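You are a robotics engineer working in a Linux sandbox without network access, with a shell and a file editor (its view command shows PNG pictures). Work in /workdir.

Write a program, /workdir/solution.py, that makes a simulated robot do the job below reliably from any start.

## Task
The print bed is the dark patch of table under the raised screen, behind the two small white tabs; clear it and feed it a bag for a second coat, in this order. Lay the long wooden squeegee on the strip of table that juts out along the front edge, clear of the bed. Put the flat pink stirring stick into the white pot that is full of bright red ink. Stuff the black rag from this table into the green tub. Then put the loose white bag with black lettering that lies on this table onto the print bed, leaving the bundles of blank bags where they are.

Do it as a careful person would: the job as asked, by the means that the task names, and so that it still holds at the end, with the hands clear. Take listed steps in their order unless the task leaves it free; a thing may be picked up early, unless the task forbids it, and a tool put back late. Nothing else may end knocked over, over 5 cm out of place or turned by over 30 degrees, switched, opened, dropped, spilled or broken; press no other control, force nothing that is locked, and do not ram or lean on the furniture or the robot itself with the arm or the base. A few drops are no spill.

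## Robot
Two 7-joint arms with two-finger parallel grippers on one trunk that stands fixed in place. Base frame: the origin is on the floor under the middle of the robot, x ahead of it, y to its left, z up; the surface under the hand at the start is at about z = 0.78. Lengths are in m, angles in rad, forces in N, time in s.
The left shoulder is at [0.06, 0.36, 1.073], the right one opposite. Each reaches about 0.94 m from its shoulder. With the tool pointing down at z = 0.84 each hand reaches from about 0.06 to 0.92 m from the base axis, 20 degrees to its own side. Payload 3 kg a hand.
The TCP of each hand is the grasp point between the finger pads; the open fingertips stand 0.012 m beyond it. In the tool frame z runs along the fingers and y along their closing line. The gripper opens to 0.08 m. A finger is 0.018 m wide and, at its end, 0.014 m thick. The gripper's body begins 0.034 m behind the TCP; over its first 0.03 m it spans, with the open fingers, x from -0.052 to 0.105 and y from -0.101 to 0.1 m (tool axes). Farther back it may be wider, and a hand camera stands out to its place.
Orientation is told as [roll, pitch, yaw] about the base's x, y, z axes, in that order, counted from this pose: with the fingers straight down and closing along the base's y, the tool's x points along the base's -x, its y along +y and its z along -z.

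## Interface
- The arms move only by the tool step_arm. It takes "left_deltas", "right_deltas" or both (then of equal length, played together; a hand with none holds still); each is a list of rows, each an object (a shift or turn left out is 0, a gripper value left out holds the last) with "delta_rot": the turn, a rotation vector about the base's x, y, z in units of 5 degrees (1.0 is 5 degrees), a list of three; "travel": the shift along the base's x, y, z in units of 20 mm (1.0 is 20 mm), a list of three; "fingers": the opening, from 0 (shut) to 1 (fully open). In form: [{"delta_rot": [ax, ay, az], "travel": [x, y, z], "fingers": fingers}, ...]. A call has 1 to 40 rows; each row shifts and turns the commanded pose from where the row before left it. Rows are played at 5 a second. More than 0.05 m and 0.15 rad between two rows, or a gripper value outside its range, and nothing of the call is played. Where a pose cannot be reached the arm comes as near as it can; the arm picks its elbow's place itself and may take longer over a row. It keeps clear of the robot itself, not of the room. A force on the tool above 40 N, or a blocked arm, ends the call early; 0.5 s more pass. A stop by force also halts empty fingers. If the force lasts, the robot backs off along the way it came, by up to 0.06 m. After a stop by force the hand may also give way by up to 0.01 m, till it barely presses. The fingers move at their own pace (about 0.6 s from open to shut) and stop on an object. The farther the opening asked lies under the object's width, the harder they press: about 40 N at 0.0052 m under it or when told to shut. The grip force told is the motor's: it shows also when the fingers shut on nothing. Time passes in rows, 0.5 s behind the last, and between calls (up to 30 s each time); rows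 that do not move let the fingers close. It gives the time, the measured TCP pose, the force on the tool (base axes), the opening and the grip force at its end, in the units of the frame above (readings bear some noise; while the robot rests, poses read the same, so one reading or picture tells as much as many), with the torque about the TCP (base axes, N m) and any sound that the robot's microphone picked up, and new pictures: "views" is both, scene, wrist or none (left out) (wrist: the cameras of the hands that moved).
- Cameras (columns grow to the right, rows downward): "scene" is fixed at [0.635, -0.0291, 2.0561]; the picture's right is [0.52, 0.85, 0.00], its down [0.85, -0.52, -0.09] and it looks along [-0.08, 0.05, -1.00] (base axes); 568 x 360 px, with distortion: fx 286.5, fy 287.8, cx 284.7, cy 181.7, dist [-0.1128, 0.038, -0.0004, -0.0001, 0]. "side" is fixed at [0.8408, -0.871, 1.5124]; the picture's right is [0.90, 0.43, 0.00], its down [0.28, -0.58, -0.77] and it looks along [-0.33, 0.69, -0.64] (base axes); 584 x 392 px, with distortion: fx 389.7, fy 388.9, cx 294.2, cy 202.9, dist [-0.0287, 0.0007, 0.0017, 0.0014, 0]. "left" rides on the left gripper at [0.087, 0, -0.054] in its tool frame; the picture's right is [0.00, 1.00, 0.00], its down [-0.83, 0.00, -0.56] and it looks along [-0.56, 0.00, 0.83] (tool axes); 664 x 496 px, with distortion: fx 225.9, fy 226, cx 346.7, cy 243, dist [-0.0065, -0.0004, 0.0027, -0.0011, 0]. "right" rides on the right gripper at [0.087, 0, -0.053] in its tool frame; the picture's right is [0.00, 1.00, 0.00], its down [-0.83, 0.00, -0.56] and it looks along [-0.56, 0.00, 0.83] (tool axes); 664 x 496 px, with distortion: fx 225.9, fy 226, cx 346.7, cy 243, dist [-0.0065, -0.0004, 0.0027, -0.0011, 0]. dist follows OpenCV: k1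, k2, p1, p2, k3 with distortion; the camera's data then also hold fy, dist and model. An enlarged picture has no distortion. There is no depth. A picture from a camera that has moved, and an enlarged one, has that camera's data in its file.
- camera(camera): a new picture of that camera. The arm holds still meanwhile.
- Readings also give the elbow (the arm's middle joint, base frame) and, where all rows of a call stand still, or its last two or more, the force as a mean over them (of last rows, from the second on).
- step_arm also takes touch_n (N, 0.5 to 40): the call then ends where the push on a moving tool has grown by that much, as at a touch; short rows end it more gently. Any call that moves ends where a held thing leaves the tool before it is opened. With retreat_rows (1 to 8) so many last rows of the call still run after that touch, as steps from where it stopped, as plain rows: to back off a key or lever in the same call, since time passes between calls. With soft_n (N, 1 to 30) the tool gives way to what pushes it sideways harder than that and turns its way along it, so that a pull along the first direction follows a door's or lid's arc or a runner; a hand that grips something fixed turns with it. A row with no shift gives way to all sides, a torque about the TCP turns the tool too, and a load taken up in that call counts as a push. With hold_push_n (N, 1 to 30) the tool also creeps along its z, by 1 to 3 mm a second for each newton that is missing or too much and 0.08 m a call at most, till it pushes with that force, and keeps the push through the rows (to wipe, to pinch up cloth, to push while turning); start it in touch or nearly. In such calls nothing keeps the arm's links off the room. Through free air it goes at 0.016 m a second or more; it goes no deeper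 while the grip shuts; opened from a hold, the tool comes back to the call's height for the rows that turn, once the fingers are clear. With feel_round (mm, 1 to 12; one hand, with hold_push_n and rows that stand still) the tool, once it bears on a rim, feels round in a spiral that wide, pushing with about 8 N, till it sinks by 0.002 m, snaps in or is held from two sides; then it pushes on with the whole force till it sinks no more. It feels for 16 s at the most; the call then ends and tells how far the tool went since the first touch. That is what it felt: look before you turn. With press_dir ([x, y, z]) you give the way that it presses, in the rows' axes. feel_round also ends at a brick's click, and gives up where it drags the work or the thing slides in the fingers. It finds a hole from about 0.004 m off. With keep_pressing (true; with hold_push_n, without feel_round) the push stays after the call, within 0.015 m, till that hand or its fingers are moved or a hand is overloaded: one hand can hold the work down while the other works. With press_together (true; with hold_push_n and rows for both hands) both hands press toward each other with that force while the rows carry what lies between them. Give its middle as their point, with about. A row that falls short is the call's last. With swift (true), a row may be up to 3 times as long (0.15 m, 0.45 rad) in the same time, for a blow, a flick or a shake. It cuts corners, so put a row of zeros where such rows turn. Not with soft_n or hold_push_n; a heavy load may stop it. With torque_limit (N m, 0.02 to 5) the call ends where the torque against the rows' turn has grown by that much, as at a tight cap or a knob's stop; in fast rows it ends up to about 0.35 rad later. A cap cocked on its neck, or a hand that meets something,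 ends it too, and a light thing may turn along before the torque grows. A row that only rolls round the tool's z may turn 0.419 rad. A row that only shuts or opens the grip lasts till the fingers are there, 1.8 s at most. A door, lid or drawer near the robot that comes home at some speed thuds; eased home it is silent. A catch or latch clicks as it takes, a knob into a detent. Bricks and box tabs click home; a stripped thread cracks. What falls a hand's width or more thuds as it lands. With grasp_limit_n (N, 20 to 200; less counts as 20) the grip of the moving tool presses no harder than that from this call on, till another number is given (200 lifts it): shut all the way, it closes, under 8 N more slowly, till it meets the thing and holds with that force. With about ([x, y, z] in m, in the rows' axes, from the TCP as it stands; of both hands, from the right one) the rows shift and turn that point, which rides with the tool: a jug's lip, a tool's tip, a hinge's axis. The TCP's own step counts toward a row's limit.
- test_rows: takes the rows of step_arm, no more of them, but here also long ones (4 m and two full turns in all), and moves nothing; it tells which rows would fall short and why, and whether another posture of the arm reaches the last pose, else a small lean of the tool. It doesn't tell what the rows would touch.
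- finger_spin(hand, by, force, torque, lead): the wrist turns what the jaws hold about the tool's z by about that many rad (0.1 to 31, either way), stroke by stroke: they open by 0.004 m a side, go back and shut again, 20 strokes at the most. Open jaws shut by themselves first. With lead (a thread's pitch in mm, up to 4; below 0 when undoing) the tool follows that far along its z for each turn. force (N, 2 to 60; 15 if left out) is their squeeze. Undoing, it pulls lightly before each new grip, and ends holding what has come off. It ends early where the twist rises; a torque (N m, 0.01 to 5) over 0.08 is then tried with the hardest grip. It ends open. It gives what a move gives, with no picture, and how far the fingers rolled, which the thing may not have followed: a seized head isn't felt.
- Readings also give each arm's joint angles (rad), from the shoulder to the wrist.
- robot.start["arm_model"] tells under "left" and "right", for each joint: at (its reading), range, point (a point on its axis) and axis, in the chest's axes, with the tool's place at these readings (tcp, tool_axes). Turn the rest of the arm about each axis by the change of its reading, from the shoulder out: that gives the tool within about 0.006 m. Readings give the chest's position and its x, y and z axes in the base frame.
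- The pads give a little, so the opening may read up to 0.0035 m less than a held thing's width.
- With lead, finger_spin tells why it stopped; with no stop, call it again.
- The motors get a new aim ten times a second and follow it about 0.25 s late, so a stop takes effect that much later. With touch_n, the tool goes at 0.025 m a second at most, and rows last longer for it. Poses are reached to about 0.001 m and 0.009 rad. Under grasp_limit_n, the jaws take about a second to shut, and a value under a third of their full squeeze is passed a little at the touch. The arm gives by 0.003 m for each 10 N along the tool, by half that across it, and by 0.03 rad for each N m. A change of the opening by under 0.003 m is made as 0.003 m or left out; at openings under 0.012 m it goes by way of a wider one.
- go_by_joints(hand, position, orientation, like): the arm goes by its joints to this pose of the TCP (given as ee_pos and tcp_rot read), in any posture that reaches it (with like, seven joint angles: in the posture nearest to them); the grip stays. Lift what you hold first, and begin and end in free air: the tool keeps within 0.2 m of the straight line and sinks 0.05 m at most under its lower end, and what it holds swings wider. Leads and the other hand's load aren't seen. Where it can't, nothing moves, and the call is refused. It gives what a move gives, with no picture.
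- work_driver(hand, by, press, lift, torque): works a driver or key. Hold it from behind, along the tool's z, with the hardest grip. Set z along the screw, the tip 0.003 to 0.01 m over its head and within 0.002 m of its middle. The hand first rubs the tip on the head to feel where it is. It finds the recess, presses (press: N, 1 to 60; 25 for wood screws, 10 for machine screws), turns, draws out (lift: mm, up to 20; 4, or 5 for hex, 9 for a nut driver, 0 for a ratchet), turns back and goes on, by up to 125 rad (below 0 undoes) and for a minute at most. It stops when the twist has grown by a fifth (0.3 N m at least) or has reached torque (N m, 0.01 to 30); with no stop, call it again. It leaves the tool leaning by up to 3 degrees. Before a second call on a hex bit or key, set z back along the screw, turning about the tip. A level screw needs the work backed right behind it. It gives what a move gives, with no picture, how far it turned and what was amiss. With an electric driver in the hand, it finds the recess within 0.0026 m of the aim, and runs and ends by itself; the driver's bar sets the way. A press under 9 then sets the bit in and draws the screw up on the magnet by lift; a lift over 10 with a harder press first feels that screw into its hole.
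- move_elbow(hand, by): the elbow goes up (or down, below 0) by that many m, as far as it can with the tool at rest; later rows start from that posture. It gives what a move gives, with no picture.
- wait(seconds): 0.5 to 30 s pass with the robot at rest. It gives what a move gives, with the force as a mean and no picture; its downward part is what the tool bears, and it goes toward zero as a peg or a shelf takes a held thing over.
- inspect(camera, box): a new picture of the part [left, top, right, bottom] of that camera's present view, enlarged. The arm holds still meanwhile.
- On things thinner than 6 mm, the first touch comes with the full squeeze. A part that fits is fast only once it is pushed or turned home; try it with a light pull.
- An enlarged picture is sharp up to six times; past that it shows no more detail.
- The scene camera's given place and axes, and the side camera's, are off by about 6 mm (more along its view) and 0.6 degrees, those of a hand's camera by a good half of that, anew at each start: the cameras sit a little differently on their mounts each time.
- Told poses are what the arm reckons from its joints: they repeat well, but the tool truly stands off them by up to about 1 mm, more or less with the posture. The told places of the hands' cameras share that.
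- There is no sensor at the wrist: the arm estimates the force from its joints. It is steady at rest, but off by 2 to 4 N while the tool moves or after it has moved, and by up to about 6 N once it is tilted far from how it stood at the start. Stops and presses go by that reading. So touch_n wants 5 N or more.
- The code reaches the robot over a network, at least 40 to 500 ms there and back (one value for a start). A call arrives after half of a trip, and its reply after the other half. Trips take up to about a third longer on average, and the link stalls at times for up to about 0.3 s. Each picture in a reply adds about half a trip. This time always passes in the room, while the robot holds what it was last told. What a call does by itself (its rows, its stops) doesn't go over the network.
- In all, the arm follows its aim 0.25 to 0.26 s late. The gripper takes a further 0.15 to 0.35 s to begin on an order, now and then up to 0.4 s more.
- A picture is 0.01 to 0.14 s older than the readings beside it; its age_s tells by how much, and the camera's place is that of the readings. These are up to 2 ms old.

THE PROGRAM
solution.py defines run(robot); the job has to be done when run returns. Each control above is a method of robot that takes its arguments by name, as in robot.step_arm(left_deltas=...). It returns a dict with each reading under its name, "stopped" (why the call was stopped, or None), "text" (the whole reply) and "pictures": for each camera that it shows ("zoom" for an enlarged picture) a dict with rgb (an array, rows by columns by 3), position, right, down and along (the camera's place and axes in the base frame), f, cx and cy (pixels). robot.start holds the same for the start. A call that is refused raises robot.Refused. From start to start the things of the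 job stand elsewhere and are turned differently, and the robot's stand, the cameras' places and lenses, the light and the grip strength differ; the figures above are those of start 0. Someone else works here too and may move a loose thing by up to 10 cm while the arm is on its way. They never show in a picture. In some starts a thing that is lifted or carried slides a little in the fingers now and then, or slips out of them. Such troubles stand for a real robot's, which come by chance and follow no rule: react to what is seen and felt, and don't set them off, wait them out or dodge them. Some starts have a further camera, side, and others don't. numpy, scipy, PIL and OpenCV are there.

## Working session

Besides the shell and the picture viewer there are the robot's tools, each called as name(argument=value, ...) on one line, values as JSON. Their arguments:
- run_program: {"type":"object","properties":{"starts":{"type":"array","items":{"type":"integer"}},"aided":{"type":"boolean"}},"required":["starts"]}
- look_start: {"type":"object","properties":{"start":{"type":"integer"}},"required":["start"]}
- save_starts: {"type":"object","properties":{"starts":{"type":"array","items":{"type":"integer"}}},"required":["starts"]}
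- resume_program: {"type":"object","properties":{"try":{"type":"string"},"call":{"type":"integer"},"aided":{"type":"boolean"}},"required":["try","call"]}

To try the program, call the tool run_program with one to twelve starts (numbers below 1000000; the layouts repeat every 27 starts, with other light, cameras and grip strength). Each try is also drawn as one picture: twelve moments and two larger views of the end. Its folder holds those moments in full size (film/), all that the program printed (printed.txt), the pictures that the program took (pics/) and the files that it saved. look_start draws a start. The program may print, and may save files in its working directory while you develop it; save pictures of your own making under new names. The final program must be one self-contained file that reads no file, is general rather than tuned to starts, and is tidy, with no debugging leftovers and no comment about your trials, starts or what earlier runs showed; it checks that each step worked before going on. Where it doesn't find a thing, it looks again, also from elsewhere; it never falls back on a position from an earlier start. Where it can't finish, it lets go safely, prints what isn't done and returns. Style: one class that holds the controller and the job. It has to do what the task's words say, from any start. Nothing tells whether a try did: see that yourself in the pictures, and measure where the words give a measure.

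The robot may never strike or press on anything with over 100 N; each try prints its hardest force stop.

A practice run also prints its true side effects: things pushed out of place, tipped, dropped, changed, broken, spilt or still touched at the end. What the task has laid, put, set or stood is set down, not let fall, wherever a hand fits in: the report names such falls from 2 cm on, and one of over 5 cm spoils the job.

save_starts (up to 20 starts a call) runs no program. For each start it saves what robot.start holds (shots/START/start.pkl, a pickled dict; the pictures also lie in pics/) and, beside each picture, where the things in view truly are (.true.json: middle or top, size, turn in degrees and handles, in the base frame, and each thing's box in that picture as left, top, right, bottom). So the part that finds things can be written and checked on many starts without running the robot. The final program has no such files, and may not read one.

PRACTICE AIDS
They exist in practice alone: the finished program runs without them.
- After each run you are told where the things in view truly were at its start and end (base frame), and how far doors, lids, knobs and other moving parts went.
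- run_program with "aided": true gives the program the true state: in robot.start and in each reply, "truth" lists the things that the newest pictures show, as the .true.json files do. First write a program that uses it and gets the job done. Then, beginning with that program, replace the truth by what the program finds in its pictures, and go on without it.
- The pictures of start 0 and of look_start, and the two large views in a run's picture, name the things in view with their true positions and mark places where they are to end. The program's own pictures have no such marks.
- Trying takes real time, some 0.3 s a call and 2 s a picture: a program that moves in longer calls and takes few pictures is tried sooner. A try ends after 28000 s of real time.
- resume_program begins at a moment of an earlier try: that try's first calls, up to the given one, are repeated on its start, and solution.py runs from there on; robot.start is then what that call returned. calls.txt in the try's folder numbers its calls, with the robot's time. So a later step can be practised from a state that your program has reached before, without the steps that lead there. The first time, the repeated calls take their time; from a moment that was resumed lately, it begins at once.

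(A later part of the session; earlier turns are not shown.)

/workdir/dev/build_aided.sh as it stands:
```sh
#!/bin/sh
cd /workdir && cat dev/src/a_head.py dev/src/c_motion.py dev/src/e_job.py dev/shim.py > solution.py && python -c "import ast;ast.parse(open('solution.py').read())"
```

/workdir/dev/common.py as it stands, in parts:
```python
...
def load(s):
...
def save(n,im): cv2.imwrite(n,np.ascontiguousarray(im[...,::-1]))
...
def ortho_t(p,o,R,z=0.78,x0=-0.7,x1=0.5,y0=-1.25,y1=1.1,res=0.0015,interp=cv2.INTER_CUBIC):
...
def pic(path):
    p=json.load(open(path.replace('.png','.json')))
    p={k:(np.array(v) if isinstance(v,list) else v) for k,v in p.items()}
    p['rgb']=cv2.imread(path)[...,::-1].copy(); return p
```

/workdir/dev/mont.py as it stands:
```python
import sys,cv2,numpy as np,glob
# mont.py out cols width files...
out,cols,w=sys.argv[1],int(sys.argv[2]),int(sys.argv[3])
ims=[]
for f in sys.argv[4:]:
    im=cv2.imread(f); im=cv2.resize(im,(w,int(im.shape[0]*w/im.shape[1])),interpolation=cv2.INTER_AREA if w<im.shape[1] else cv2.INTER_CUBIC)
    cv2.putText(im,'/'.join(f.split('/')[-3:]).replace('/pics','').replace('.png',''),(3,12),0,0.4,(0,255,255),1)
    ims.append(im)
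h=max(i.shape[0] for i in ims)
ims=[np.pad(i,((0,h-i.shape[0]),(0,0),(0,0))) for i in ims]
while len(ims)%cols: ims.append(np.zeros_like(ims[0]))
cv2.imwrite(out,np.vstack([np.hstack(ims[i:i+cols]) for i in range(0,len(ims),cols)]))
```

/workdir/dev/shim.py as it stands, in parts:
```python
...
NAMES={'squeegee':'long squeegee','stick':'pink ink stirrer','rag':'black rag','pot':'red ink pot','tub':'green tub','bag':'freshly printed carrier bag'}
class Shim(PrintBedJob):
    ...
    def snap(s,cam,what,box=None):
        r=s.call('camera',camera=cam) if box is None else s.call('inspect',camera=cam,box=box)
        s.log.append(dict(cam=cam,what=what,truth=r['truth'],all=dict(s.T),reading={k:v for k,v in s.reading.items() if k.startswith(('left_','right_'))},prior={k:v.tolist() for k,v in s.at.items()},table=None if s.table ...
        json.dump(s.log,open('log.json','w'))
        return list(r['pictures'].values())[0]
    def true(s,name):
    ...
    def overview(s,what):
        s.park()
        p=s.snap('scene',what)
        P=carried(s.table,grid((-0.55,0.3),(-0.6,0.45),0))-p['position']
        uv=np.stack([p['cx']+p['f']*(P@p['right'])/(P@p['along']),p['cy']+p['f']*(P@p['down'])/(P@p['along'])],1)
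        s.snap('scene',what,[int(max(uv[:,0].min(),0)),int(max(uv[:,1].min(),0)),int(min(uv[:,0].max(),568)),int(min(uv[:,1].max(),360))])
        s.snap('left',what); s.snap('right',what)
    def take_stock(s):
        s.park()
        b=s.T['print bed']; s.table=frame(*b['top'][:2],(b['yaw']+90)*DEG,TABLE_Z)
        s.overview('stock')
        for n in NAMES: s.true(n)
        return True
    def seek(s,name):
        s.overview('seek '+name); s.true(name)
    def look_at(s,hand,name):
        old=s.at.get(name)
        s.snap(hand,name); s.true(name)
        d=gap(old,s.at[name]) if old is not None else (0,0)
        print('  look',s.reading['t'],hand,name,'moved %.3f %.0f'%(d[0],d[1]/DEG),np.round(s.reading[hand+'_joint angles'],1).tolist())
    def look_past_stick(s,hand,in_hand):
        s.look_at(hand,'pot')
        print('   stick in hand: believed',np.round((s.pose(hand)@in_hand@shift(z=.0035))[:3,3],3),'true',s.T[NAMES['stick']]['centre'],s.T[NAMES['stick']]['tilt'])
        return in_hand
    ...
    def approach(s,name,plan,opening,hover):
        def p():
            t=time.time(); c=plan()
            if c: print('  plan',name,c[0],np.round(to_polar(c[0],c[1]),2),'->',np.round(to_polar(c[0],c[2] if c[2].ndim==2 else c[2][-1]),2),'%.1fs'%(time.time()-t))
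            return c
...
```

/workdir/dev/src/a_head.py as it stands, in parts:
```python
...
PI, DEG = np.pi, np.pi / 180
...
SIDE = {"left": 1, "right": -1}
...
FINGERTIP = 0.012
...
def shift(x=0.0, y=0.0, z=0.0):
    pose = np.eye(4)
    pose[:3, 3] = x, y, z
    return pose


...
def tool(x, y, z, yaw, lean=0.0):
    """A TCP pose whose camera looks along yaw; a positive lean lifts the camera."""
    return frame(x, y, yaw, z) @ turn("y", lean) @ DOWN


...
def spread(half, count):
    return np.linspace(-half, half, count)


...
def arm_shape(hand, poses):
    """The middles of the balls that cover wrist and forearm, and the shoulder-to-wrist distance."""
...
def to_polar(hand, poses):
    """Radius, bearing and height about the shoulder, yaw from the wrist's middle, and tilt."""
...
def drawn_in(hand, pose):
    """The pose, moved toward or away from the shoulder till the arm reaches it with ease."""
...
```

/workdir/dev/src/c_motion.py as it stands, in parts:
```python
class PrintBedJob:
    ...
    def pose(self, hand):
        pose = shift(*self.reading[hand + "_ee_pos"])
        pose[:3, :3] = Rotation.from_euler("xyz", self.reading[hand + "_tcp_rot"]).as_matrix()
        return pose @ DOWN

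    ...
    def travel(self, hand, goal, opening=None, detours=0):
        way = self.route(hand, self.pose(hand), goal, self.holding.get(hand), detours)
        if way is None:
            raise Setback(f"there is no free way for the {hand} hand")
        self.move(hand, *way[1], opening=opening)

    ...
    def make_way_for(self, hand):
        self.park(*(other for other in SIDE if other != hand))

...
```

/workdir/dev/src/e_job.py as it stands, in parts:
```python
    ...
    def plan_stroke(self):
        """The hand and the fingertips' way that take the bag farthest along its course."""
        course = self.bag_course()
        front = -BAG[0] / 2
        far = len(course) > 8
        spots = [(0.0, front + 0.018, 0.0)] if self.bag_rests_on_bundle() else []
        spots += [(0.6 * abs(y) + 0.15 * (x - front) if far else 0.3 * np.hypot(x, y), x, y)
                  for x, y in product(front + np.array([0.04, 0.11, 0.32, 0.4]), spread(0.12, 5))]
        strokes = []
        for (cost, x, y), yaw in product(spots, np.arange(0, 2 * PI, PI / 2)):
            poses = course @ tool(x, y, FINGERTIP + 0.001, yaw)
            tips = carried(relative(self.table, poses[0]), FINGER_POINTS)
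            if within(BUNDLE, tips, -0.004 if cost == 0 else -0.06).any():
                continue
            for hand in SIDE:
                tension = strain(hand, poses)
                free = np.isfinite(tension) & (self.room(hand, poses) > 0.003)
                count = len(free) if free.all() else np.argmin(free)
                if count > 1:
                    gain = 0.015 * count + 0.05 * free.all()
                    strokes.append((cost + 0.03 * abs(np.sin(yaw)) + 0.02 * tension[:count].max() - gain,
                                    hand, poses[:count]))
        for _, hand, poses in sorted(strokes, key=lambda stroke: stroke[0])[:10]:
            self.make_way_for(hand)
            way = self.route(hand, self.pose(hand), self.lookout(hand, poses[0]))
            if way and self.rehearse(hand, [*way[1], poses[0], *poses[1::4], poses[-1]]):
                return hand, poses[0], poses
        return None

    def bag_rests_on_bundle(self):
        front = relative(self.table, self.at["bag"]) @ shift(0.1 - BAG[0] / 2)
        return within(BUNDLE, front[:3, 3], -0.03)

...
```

```bash
cd /workdir && python dev/mont.py out/m.png 3 1500 runs/010_start0/pics/{088_left,099_left,106_right,115_right,120_right,129_right}.png && cat dev/e7.py; cat runs/009_start0/printed.txt | head -60; cat runs/008_start0/printed.txt | head -40
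```

```text
BAG='freshly printed carrier bag'
o=np.array([0.742,-0.093,0])
def show(b,cam='scene'):
    b.pic(cam); x=b.truth().get(BAG); print('   BAG',np.round(np.array(x['centre'])-o,3),np.round(np.array(x['own_corners'])-o,3).tolist(),x['top_z'],x['lies_open'])
def run(robot):
    b=B(robot); h='left'
    yaw=np.radians(50.4); u=np.array([np.cos(yaw),np.sin(yaw),0])
    p=o+[-0.206,0.345,0.92]+0.018*u
    R=RZ(yaw)@DOWN
    b.move(h,p,R,g=1.0)
    p[2]=0.835; b.move(h,p,R); p[2]=0.785
    b.move(h,p,R,step=0.003,touch_n=5); b.pic(h)
    p=b.pose(h)[0]
    L=0.40
    rear=p+L*u
    for a in (62,74,86):
        y=np.radians(a); u=np.array([np.cos(y),np.sin(y),0])
        b.move(h,rear-L*u,RZ(y)@DOWN,step=0.012,hold_push_n=4)
    show(b,h); show(b)
    p=b.pose(h)[0]
    q=p-0.19*u
    b.move(h,q,step=0.012,hold_push_n=4); show(b); b.pic('side')
    q[2]=0.95; b.move(h,q); b.move(h,[0.35,0.5,1.15],DOWN); show(b)
    h='right'
    C=np.array(b.truth(BAG)['own_corners']); m=(C[1]+C[2])/2; u=(C[0]+C[3])/2-m; u[2]=0; u/=np.linalg.norm(u); yaw=np.arctan2(u[1],u[0])
    R=RZ(yaw)@DOWN; p=m+0.035*u; p[2]=0.9
    b.move(h,p,R,g=1.0); b.pic(h); p[2]=0.82; b.move(h,p,R); p[2]=0.785
    b.move(h,p,R,step=0.003,touch_n=5)
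    z=b.pose(h)[0][2]
    b.move(h,o+[0,-0.24,z],RZ(np.pi/2)@DOWN,step=0.012,hold_push_n=4); show(b)
    b.move(h,o+[0,-0.24,1.0]); show(b,h)
    b.move(h,[0.3,-0.45,1.15],DOWN); show(b)
move left [0.5477 0.2664 0.9209] err 0.0011 rerr 0.006 F [0.1, -1.3, 0.8] w 0.0799 t 123.6
move left [0.5469 0.2649 0.8348] err 0.0011 rerr 0.006 F [-0.8, 0.1, 0.0] w 0.0799 t 125.7
STOP stopped in row 17 (left hand): the force on the tool changed by as much as was asked; the commanded pose now lies on the row's line, as far along as the tool got
move left [0.5472 0.2656 0.7932] err 0.0082 rerr 0.006 F [0.5, -0.8, 1.3] w 0.0799 t 129.9
move left [0.6142 0.2215 0.7929] err 0.0009 rerr 0.004 F [-1.0, -0.7, 5.0] w 0.0799 t 132.6
move left [0.6921 0.1901 0.7927] err 0.0010 rerr 0.001 F [-3.0, 0.1, 6.5] w 0.0799 t 134.9
move left [0.7734 0.174  0.7926] err 0.0013 rerr 0.003 F [-0.7, 0.8, 3.0] w 0.0799 t 137.1
   BAG [-0.053  0.487  0.812] [[-0.332, 0.68, 0.782], [-0.112, 0.176, 0.78], [0.217, 0.284, 0.815], [0.039, 0.814, 0.818]] 0.832 0.99
   BAG [-0.053  0.487  0.812] [[-0.332, 0.68, 0.782], [-0.112, 0.176, 0.78], [0.217, 0.284, 0.815], [0.039, 0.814, 0.818]] 0.832 0.99
move left [ 0.7608 -0.0143  0.7925] err 0.0014 rerr 0.000 F [-1.5, 0.5, 4.0] w 0.0799 t 142.0
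   BAG [-0.059  0.307  0.803] [[-0.326, 0.512, 0.78], [-0.127, -0.007, 0.799], [0.206, 0.103, 0.803], [0.045, 0.629, 0.818]] 0.822 0.98
move left [ 0.7599 -0.0159  0.9481] err 0.0019 rerr 0.000 F [0.1, -0.9, -0.6] w 0.0799 t 144.5
move left [0.3506 0.4999 1.1505] err 0.0008 rerr 0.011 F [-0.8, -0.5, 0.2] w 0.0799 t 149.7
   BAG [-0.064  0.307  0.798] [[-0.323, 0.517, 0.78], [-0.16, -0.018, 0.78], [0.208, 0.108, 0.785], [0.038, 0.629, 0.818]] 0.825 1.0
move right [ 0.7557 -0.0149  0.8989] err 0.0012 rerr 0.005 F [1.6, -0.2, 0.2] w 0.0799 t 154.8
move right [ 0.756  -0.0141  0.8205] err 0.0009 rerr 0.007 F [0.7, -0.6, 0.9] w 0.0799 t 156.7
STOP stopped in row 11 (right hand): the force on the tool changed by as much as was asked; the commanded pose now lies on the row's line, as far along as the tool got
move right [ 0.7568 -0.0142  0.7938] err 0.0089 rerr 0.003 F [2.5, -2.2, 1.7] w 0.0799 t 159.7
move right [ 0.7427 -0.3329  0.7934] err 0.0008 rerr 0.007 F [1.6, 2.0, 4.3] w 0.0799 t 165.9
   BAG [-0.011  0.003  0.782] [[-0.221, 0.275, 0.78], [-0.193, -0.284, 0.78], [0.19, -0.268, 0.815], [0.179, 0.288, 0.78]] 0.815 1.0
move right [ 0.7415 -0.3336  0.9984] err 0.0018 rerr 0.000 F [2.9, -1.5, 0.9] w 0.0799 t 168.4
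   BAG [-0.012  0.002  0.782] [[-0.221, 0.275, 0.78], [-0.198, -0.284, 0.78], [0.192, -0.271, 0.789], [0.179, 0.288, 0.78]] 0.798 1.0
move right [ 0.3013 -0.4491  1.1487] err 0.0020 rerr 0.004 F [2.1, 0.2, -0.2] w 0.0799 t 172.4
   BAG [-0.012  0.002  0.782] [[-0.221, 0.275, 0.78], [-0.198, -0.284, 0.78], [0.192, -0.271, 0.789], [0.179, 0.288, 0.78]] 0.798 1.0
move right [ 0.7424 -0.1927  1.0009] err 0.0010 rerr 0.002 F [0.7, -3.6, -0.7] w 0.0799 t 187.4
move right [ 0.7418 -0.1135  0.8096] err 0.0007 rerr 0.005 F [1.4, -1.8, 0.5] w 0.0799 t 189.4
STOP stopped in row 9 (right hand): the force on the tool changed by as much as was asked; the commanded pose now lies on the row's line, as far along as the tool got
move right [ 0.7425 -0.1123  0.7937] err 0.0087 rerr 0.003 F [2.3, -0.7, 1.8] w 0.0799 t 192.0
move right [ 0.7305 -0.0988  0.7937] err 0.0005 rerr 0.005 F [3.1, -1.5, 2.2] w 0.0799 t 194.0
   BAG [-0.015  0.002  0.784] [[-0.23, 0.27, 0.78], [-0.173, -0.287, 0.78], [0.183, -0.27, 0.788], [0.169, 0.289, 0.78]] 0.808 1.0
move right [ 0.7313 -0.0536  0.7936] err 0.0007 rerr 0.002 F [2.3, -4.1, 3.9] w 0.0799 t 196.8
   BAG [-0.014  0.048  0.784] [[-0.231, 0.314, 0.78], [-0.171, -0.242, 0.78], [0.185, -0.224, 0.788], [0.169, 0.335, 0.78]] 0.808 1.0
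move right [ 0.702  -0.0521  0.7937] err 0.0009 rerr 0.007 F [5.8, -1.2, 3.6] w 0.0799 t 199.6
   BAG [-0.044  0.048  0.784] [[-0.305, 0.271, 0.78], [-0.146, -0.265, 0.78], [0.201, -0.182, 0.788], [0.084, 0.364, 0.78]] 0.808 1.0
move right [ 0.7309 -0.0992  0.7936] err 0.0002 rerr 0.004 F [-0.6, -0.4, 4.9] w 0.0799 t 202.8
move right [ 0.741  -0.1435  0.9977] err 0.0026 rerr 0.007 F [2.3, -1.2, -0.3] w 0.0799 t 204.9
   BAG [-0.014  0.002  0.784] [[-0.229, 0.27, 0.78], [-0.173, -0.287, 0.78], [0.183, -0.27, 0.788], [0.17, 0.288, 0.78]] 0.809 1.0
move right [ 0.7425 -0.3429  0.8996] err 0.0006 rerr 0.006 F [2.6, 0.8, 1.3] w 0.0159 t 209.1
move right [ 0.7425 -0.3422  0.8204] err 0.0010 rerr 0.006 F [1.2, -2.3, 0.6] w 0.0159 t 210.9
STOP stopped in row 12 (right hand): the force on the tool changed by as much as was asked; the commanded pose now lies on the row's line, as far along as the tool got
move right [ 0.7428 -0.3429  0.7937] err 0.0087 rerr 0.002 F [1.2, -0.9, 1.4] w 0.0159 t 214.1
   BAG [-0.014  0.     0.785] [[-0.229, 0.267, 0.78], [-0.173, -0.286, 0.78], [0.181, -0.272, 0.792], [0.17, 0.286, 0.78]] 0.812 1.0
grip right 0.0799 0.0 [2.9, -0.8, 0.6] None
   BAG [-0.012  0.002  0.784] [[-0.231, 0.267, 0.78], [-0.167, -0.289, 0.782], [0.187, -0.263, 0.814], [0.169, 0.291, 0.78]] 0.814 1.0
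move right [ 0.741  -0.3427  0.9994] err 0.0012 rerr 0.004 F [2.8, -1.6, 1.1] w 0.0799 t 218.6
   BAG [-0.012  0.002  0.783] [[-0.231, 0.267, 0.78], [-0.169, -0.289, 0.782], [0.191, -0.267, 0.787], [0.169, 0.291, 0.78]] 0.807 1.0
```

View /workdir/out/m.png

```text
read_image /workdir/out/m.png failed: ret.returncode=1, ret.stderr=b'convert: the picture is 4500x2240 pixels; each side may be at most 4096\n'
```

```bash
cd /workdir && python dev/mont.py out/m.png 3 560 runs/010_start0/pics/{088_left,099_left,106_right,115_right,120_right,129_right}.png
```

```text
(no output)
```

View /workdir/out/m.png

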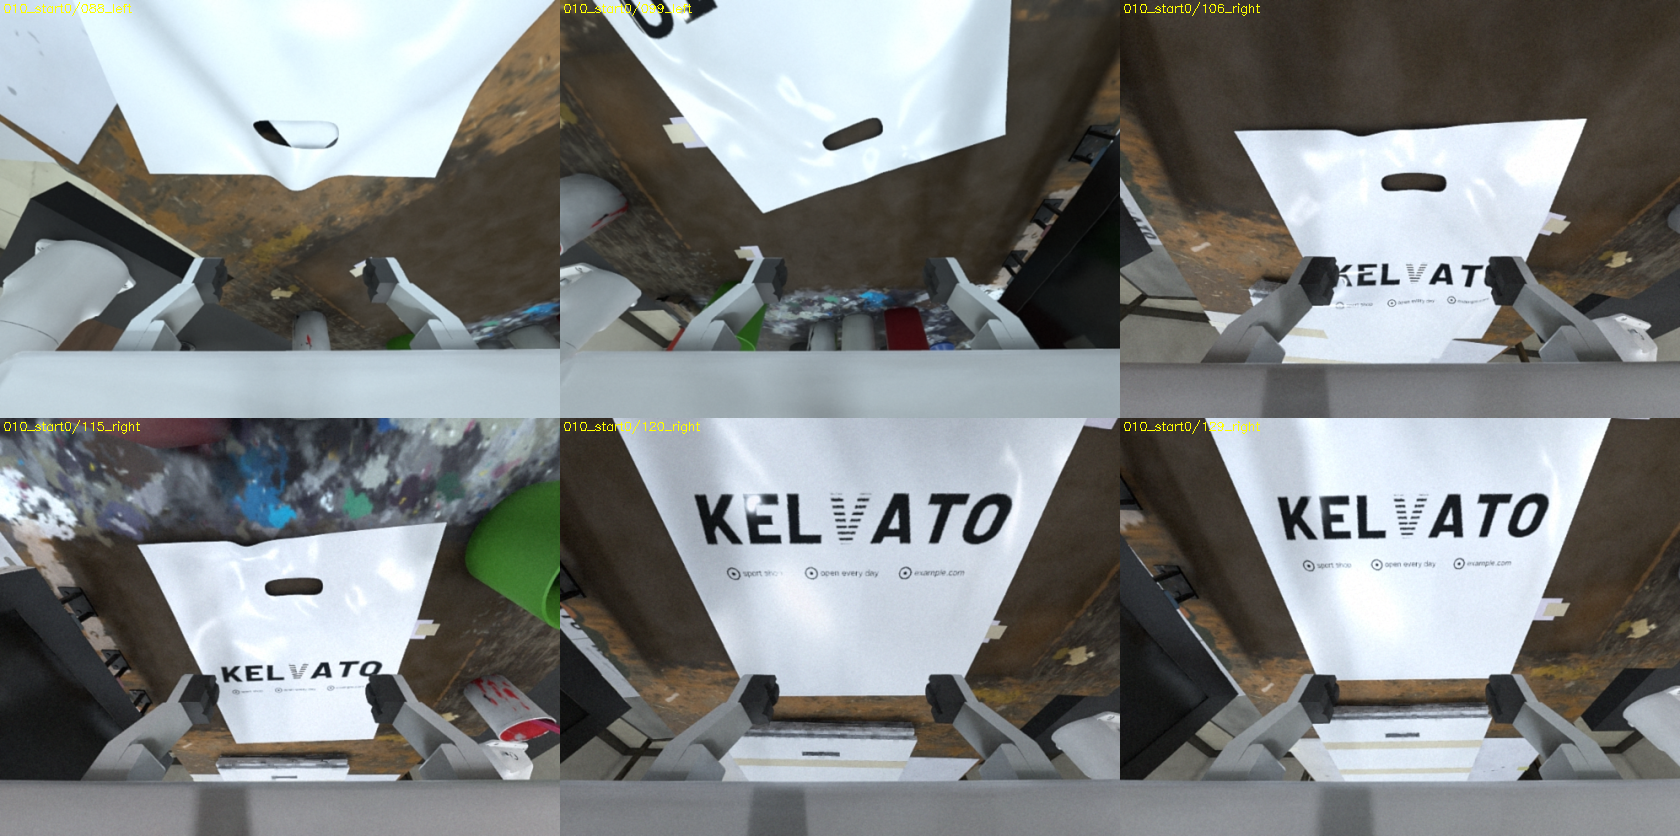

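```bash
cd /workdir && cat > dev/t8.py <<'E'
import sys; sys.path.insert(0,'dev')
from common import *
L=json.load(open('runs/010_start0/log.json'))
o=np.array([0.742,-0.093]);R=np.eye(2)
ims=[]
for f in ['129_right','115_right','133_zoom']:
    p=pic(f'runs/010_start0/pics/{f}.png')
    im,ok=ortho_t(p,o,R,z=0.782,x0=-0.3,x1=0.3,y0=-0.4,y1=0.4,res=0.001)
    im=im.copy()
    for y in np.arange(-0.4,0.41,0.1):
        c=int((0.4-y)/0.001); cv2.line(im,(c,0),(c,15),(255,0,0),1); cv2.putText(im,'%.1f'%y,(c-12,30),0,0.4,(255,0,0))
    for x in np.arange(-0.3,0.31,0.1):
        r=int((0.3-x)/0.001); cv2.line(im,(0,r),(15,r),(255,0,0),1); cv2.putText(im,'%.1f'%x,(18,r+4),0,0.4,(255,0,0))
    ims.append(im)
save('out/m.png',np.hstack([ims[0],ims[2]]))
E
python dev/t8.py
```

```text
(no output)
```

View /workdir/out/m.png

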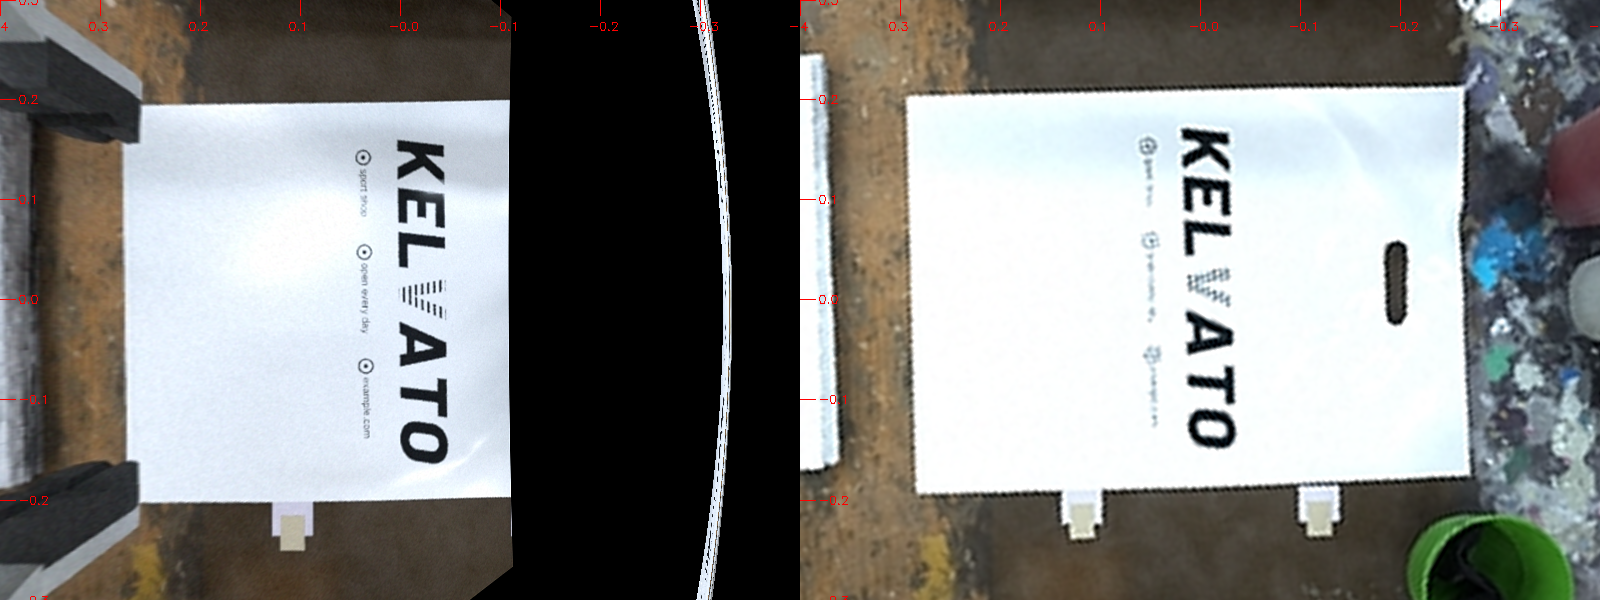

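```bash
cd /workdir && ls runs/ runs/008_start0
printf 'def run(robot):\n    robot.wait(seconds=0.5)\n' > solution.py
```

```text
runs/:
003_start0
004_start11
005_start0
005_start11
006_start0
007_start11
008_start0
009_start0
010_start0

runs/008_start0:
calls.txt
film
film.png
p_1.pkl
p_2.pkl
p_3.pkl
p_4.pkl
p_5.pkl
p_6.pkl
p_7.pkl
p_8.pkl
pics
printed.txt
solution.py
```

resume_program(try="010_start0", call=91, aided=true)

```text
start 0: the program ran to its end; ended at 193 s after 1 calls; force stops 0; side effects: none; picture: runs/011_start0/film.png
truly, at the start (base frame, m): long squeegee middle [0.552, -0.03, 0.822], turned -64.0 degrees; table front strip top [0.325, -0.545, 0.78], turned -90.0 degrees; pink ink stirrer middle [0.858, -0.181, 0.783], turned 2.0 degrees; red ink pot middle [0.319, -0.066, 0.828], turned -12.0 degrees; black rag middle [0.709, -0.282, 0.789], its own corners [[0.64, -0.334, 0.78], [0.773, -0.339, 0.78], [0.78, -0.218, 0.78], [0.628, -0.218, 0.784]], 72% lying open; green tub middle [0.449, -0.369, 0.835], turned -146.0 degrees; freshly printed carrier bag middle [0.713, 0.463, 0.812], its own corners [[0.742, 0.805, 0.819], [0.391, 0.38, 0.78], [0.681, 0.13, 0.78], [1.033, 0.545, 0.782]], 100% lying open; print bed top [0.742, -0.093, 0.78], turned -90.0 degrees; lid middle [0.727, -0.516, 1.008], turned 4.0 degrees
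truly, at the end (base frame, m): long squeegee middle [0.272, -0.503, 0.79], turned -89.0 degrees; table front strip top [0.325, -0.545, 0.78], turned -90.0 degrees; pink ink stirrer middle [0.303, -0.075, 0.854], turned 29.0 degrees; red ink pot middle [0.319, -0.066, 0.828], turned -12.0 degrees; black rag middle [0.447, -0.361, 0.823], its own corners [[0.398, -0.352, 0.784], [0.414, -0.374, 0.785], [0.504, -0.357, 0.79], [0.478, -0.331, 0.784]], 19% lying open; green tub middle [0.449, -0.369, 0.835], turned -146.0 degrees; freshly printed carrier bag middle [0.723, -0.093, 0.782], its own corners [[0.504, 0.172, 0.78], [0.548, -0.386, 0.78], [0.938, -0.359, 0.788], [0.904, 0.199, 0.78]], 100% lying open; print bed top [0.742, -0.093, 0.78], turned -90.0 degrees; lid middle [0.727, -0.516, 1.008], turned 4.0 degrees; large thinner bottle middle [0.727, -0.516, 0.896], turned 4.0 degrees; red tool tin middle [0.85, -0.503, 0.865], turned -85.0 degrees; green ink pot middle [0.625, -0.55, 0.828], turned -50.0 degrees; lid middle [0.84, -0.635, 0.883], turned -110.0 degrees; small thinner bottle middle [0.84, -0.635, 0.834], turned -110.0 degrees; stained mixing pot middle [0.735, -0.65, 0.823], turned 70.0 degrees; right wing screw middle [1.107, -0.275, 0.834], turned to -0.0 degrees (shut 0.0, open 180.0)
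truly, parts that move: right wing screw turns from 0 (shut) to 180 (open) degrees: -0 at the start, -0 to -0 on the way, -0 at the end; printing screen turns from 0 (shut) to 100 (open) degrees: 100 at the start, 100 to 100 on the way, 100 at the end
```

```bash
cd /workdir
python - <<'E'
import re
s=open('dev/src/e_job.py').read()
old=s[s.index("        far = len(course) > 8"):s.index("            poses = course @ tool(x, y, FINGERTIP + 0.001, yaw)")]
new='''        spots = [(0.0, front + 0.018, 0.0, 0.0)] if self.bag_rests_on_bundle() else []
        spots += [(0.02 + 0.6 * abs(y), front + 0.035, y, 0.0) for y in spread(0.13, 5)]
        spots += [(0.14, front + 0.075, y, PI / 2) for y in (-0.16, -0.1, 0.1, 0.16)]
        strokes = []
        for (cost, x, y, yaw), half_turn in product(spots, (0, PI)):
'''
s=s.replace(old,new).replace("poses = course @ tool(x, y, FINGERTIP + 0.001, yaw)","poses = course @ tool(x, y, FINGERTIP + 0.001, yaw + half_turn)")
s=s.replace("""strokes.append((cost + 0.03 * abs(np.sin(yaw)) + 0.02 * tension[:count].max() - gain,
                                    hand, poses[:count]))""","""strokes.append((cost + 0.02 * tension[:count].max() - gain, hand, poses[:count]))""")
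open('dev/src/e_job.py','w').write(s)
E
dev/build_aided.sh; python dev/mont.py out/m.png 2 760 runs/010_start0/pics/{004_scene,005_zoom,006_left,007_right}.png
```

```text
(no output)
```

View /workdir/out/m.png

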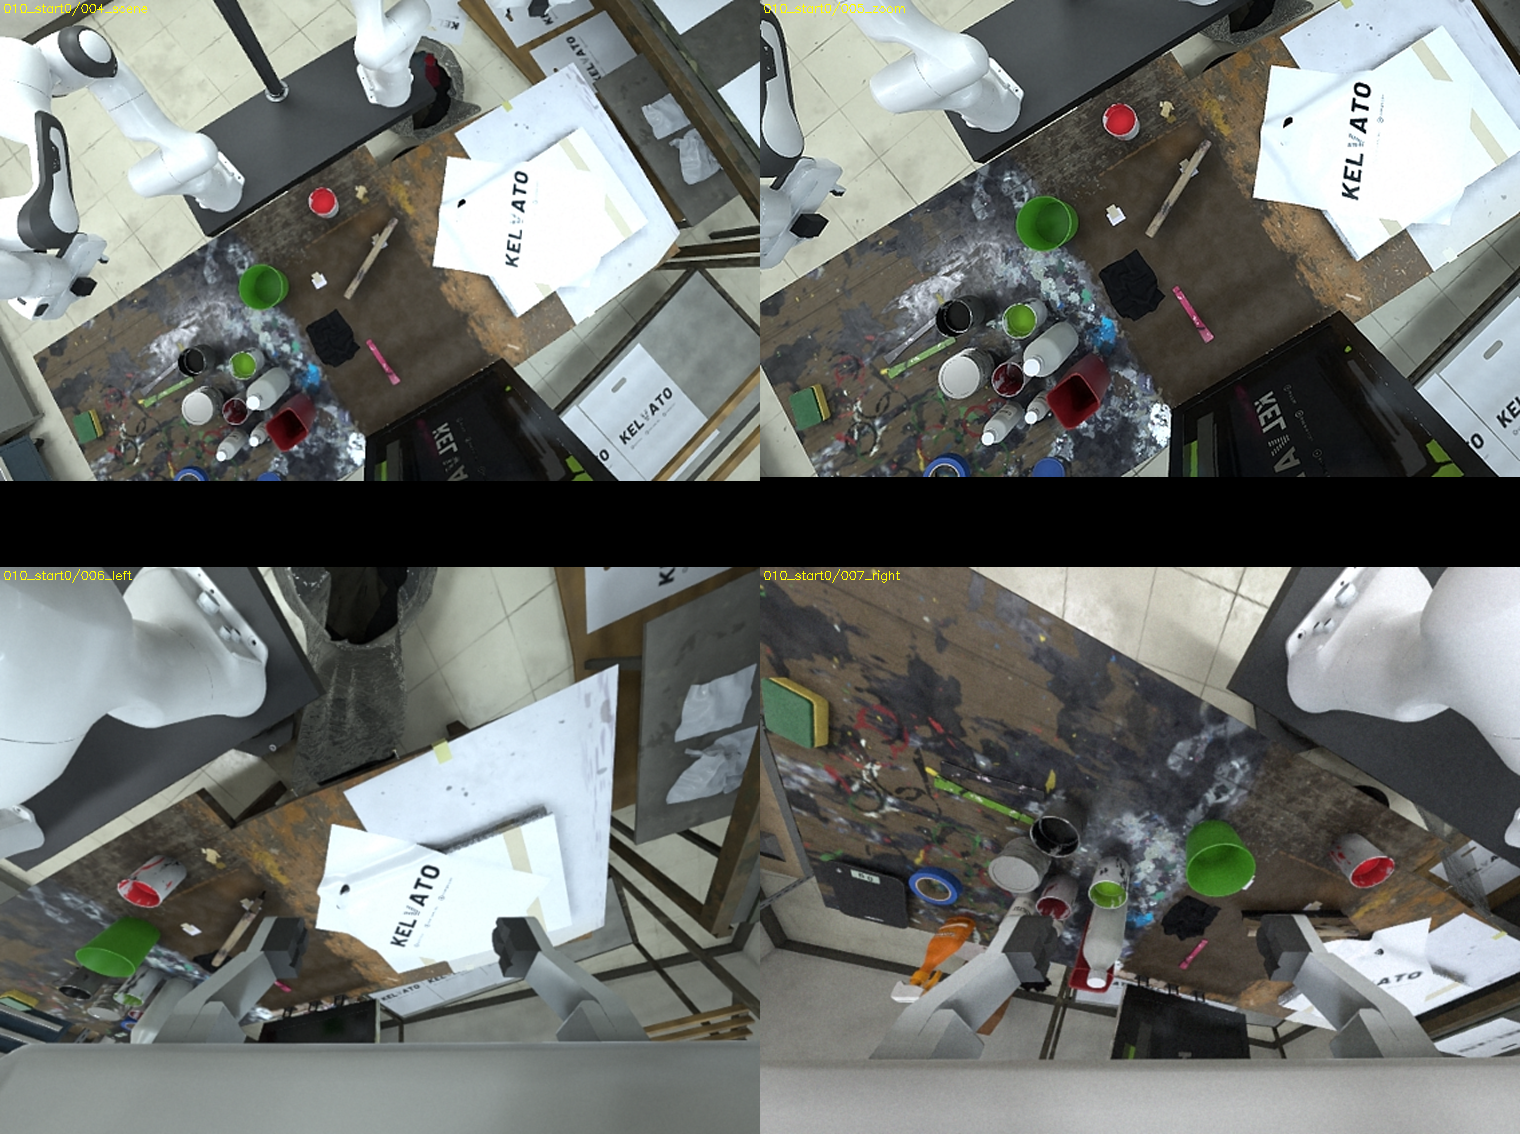

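```bash
cd /workdir && python - <<'E'
s=open('dev/shim.py').read()
s=s.replace("""        for n in NAMES: s.true(n)
        return True
""","""        for n in NAMES: s.true(n)
        s.survey('survey')
        return True
    def survey(s,what,y=-0.05):
        goal=s.table@tool(-0.2,y,0.5,0,12*DEG)
        hand=min(SIDE,key=lambda h:arm_shape(h,goal)[1]+(0.12 if h=='left' else 0))
        s.make_way_for(hand); s.travel(hand,drawn_in(hand,goal),opening=0.08); s.snap(hand,what)
    def feed_bag(s):
        s.overview('cleared'); s.survey('survey cleared')
        return super().feed_bag()
""")
s=s.replace("""print('  look',s.reading['t'],hand,name,'moved %.3f %.0f'%(d[0],d[1]/DEG),np.round(s.reading[hand+'_joint angles'],1).tolist())""",
"""if d[0]>0.003 or d[1]>0.03: print('  look',s.reading['t'],hand,name,'moved %.3f %.0f'%(d[0],d[1]/DEG))""")
s=s.replace("""np.round(to_polar(c[0],c[1]),2),'->',np.round(to_polar(c[0],c[2] if c[2].ndim==2 else c[2][-1]),2),""","""np.round(to_polar(c[0],c[1])[[0,3]],2),'->',np.round(to_polar(c[0],c[2] if c[2].ndim==2 else c[2][-1])[[0,3]],2),""")
s=s.replace("""print('   stick in hand: believed',np.round((s.pose(hand)@in_hand@shift(z=.0035))[:3,3],3),'true',s.T[NAMES['stick']]['centre'],s.T[NAMES['stick']]['tilt'])""",
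"""print('   stick in hand off',np.round((s.pose(hand)@in_hand@shift(z=.0035))[:3,3]-s.T[NAMES['stick']]['centre'],3),s.T[NAMES['stick']]['tilt'])""")
open('dev/shim.py','w').write(s)
E
dev/build_aided.sh
```

```text
(no output)
```

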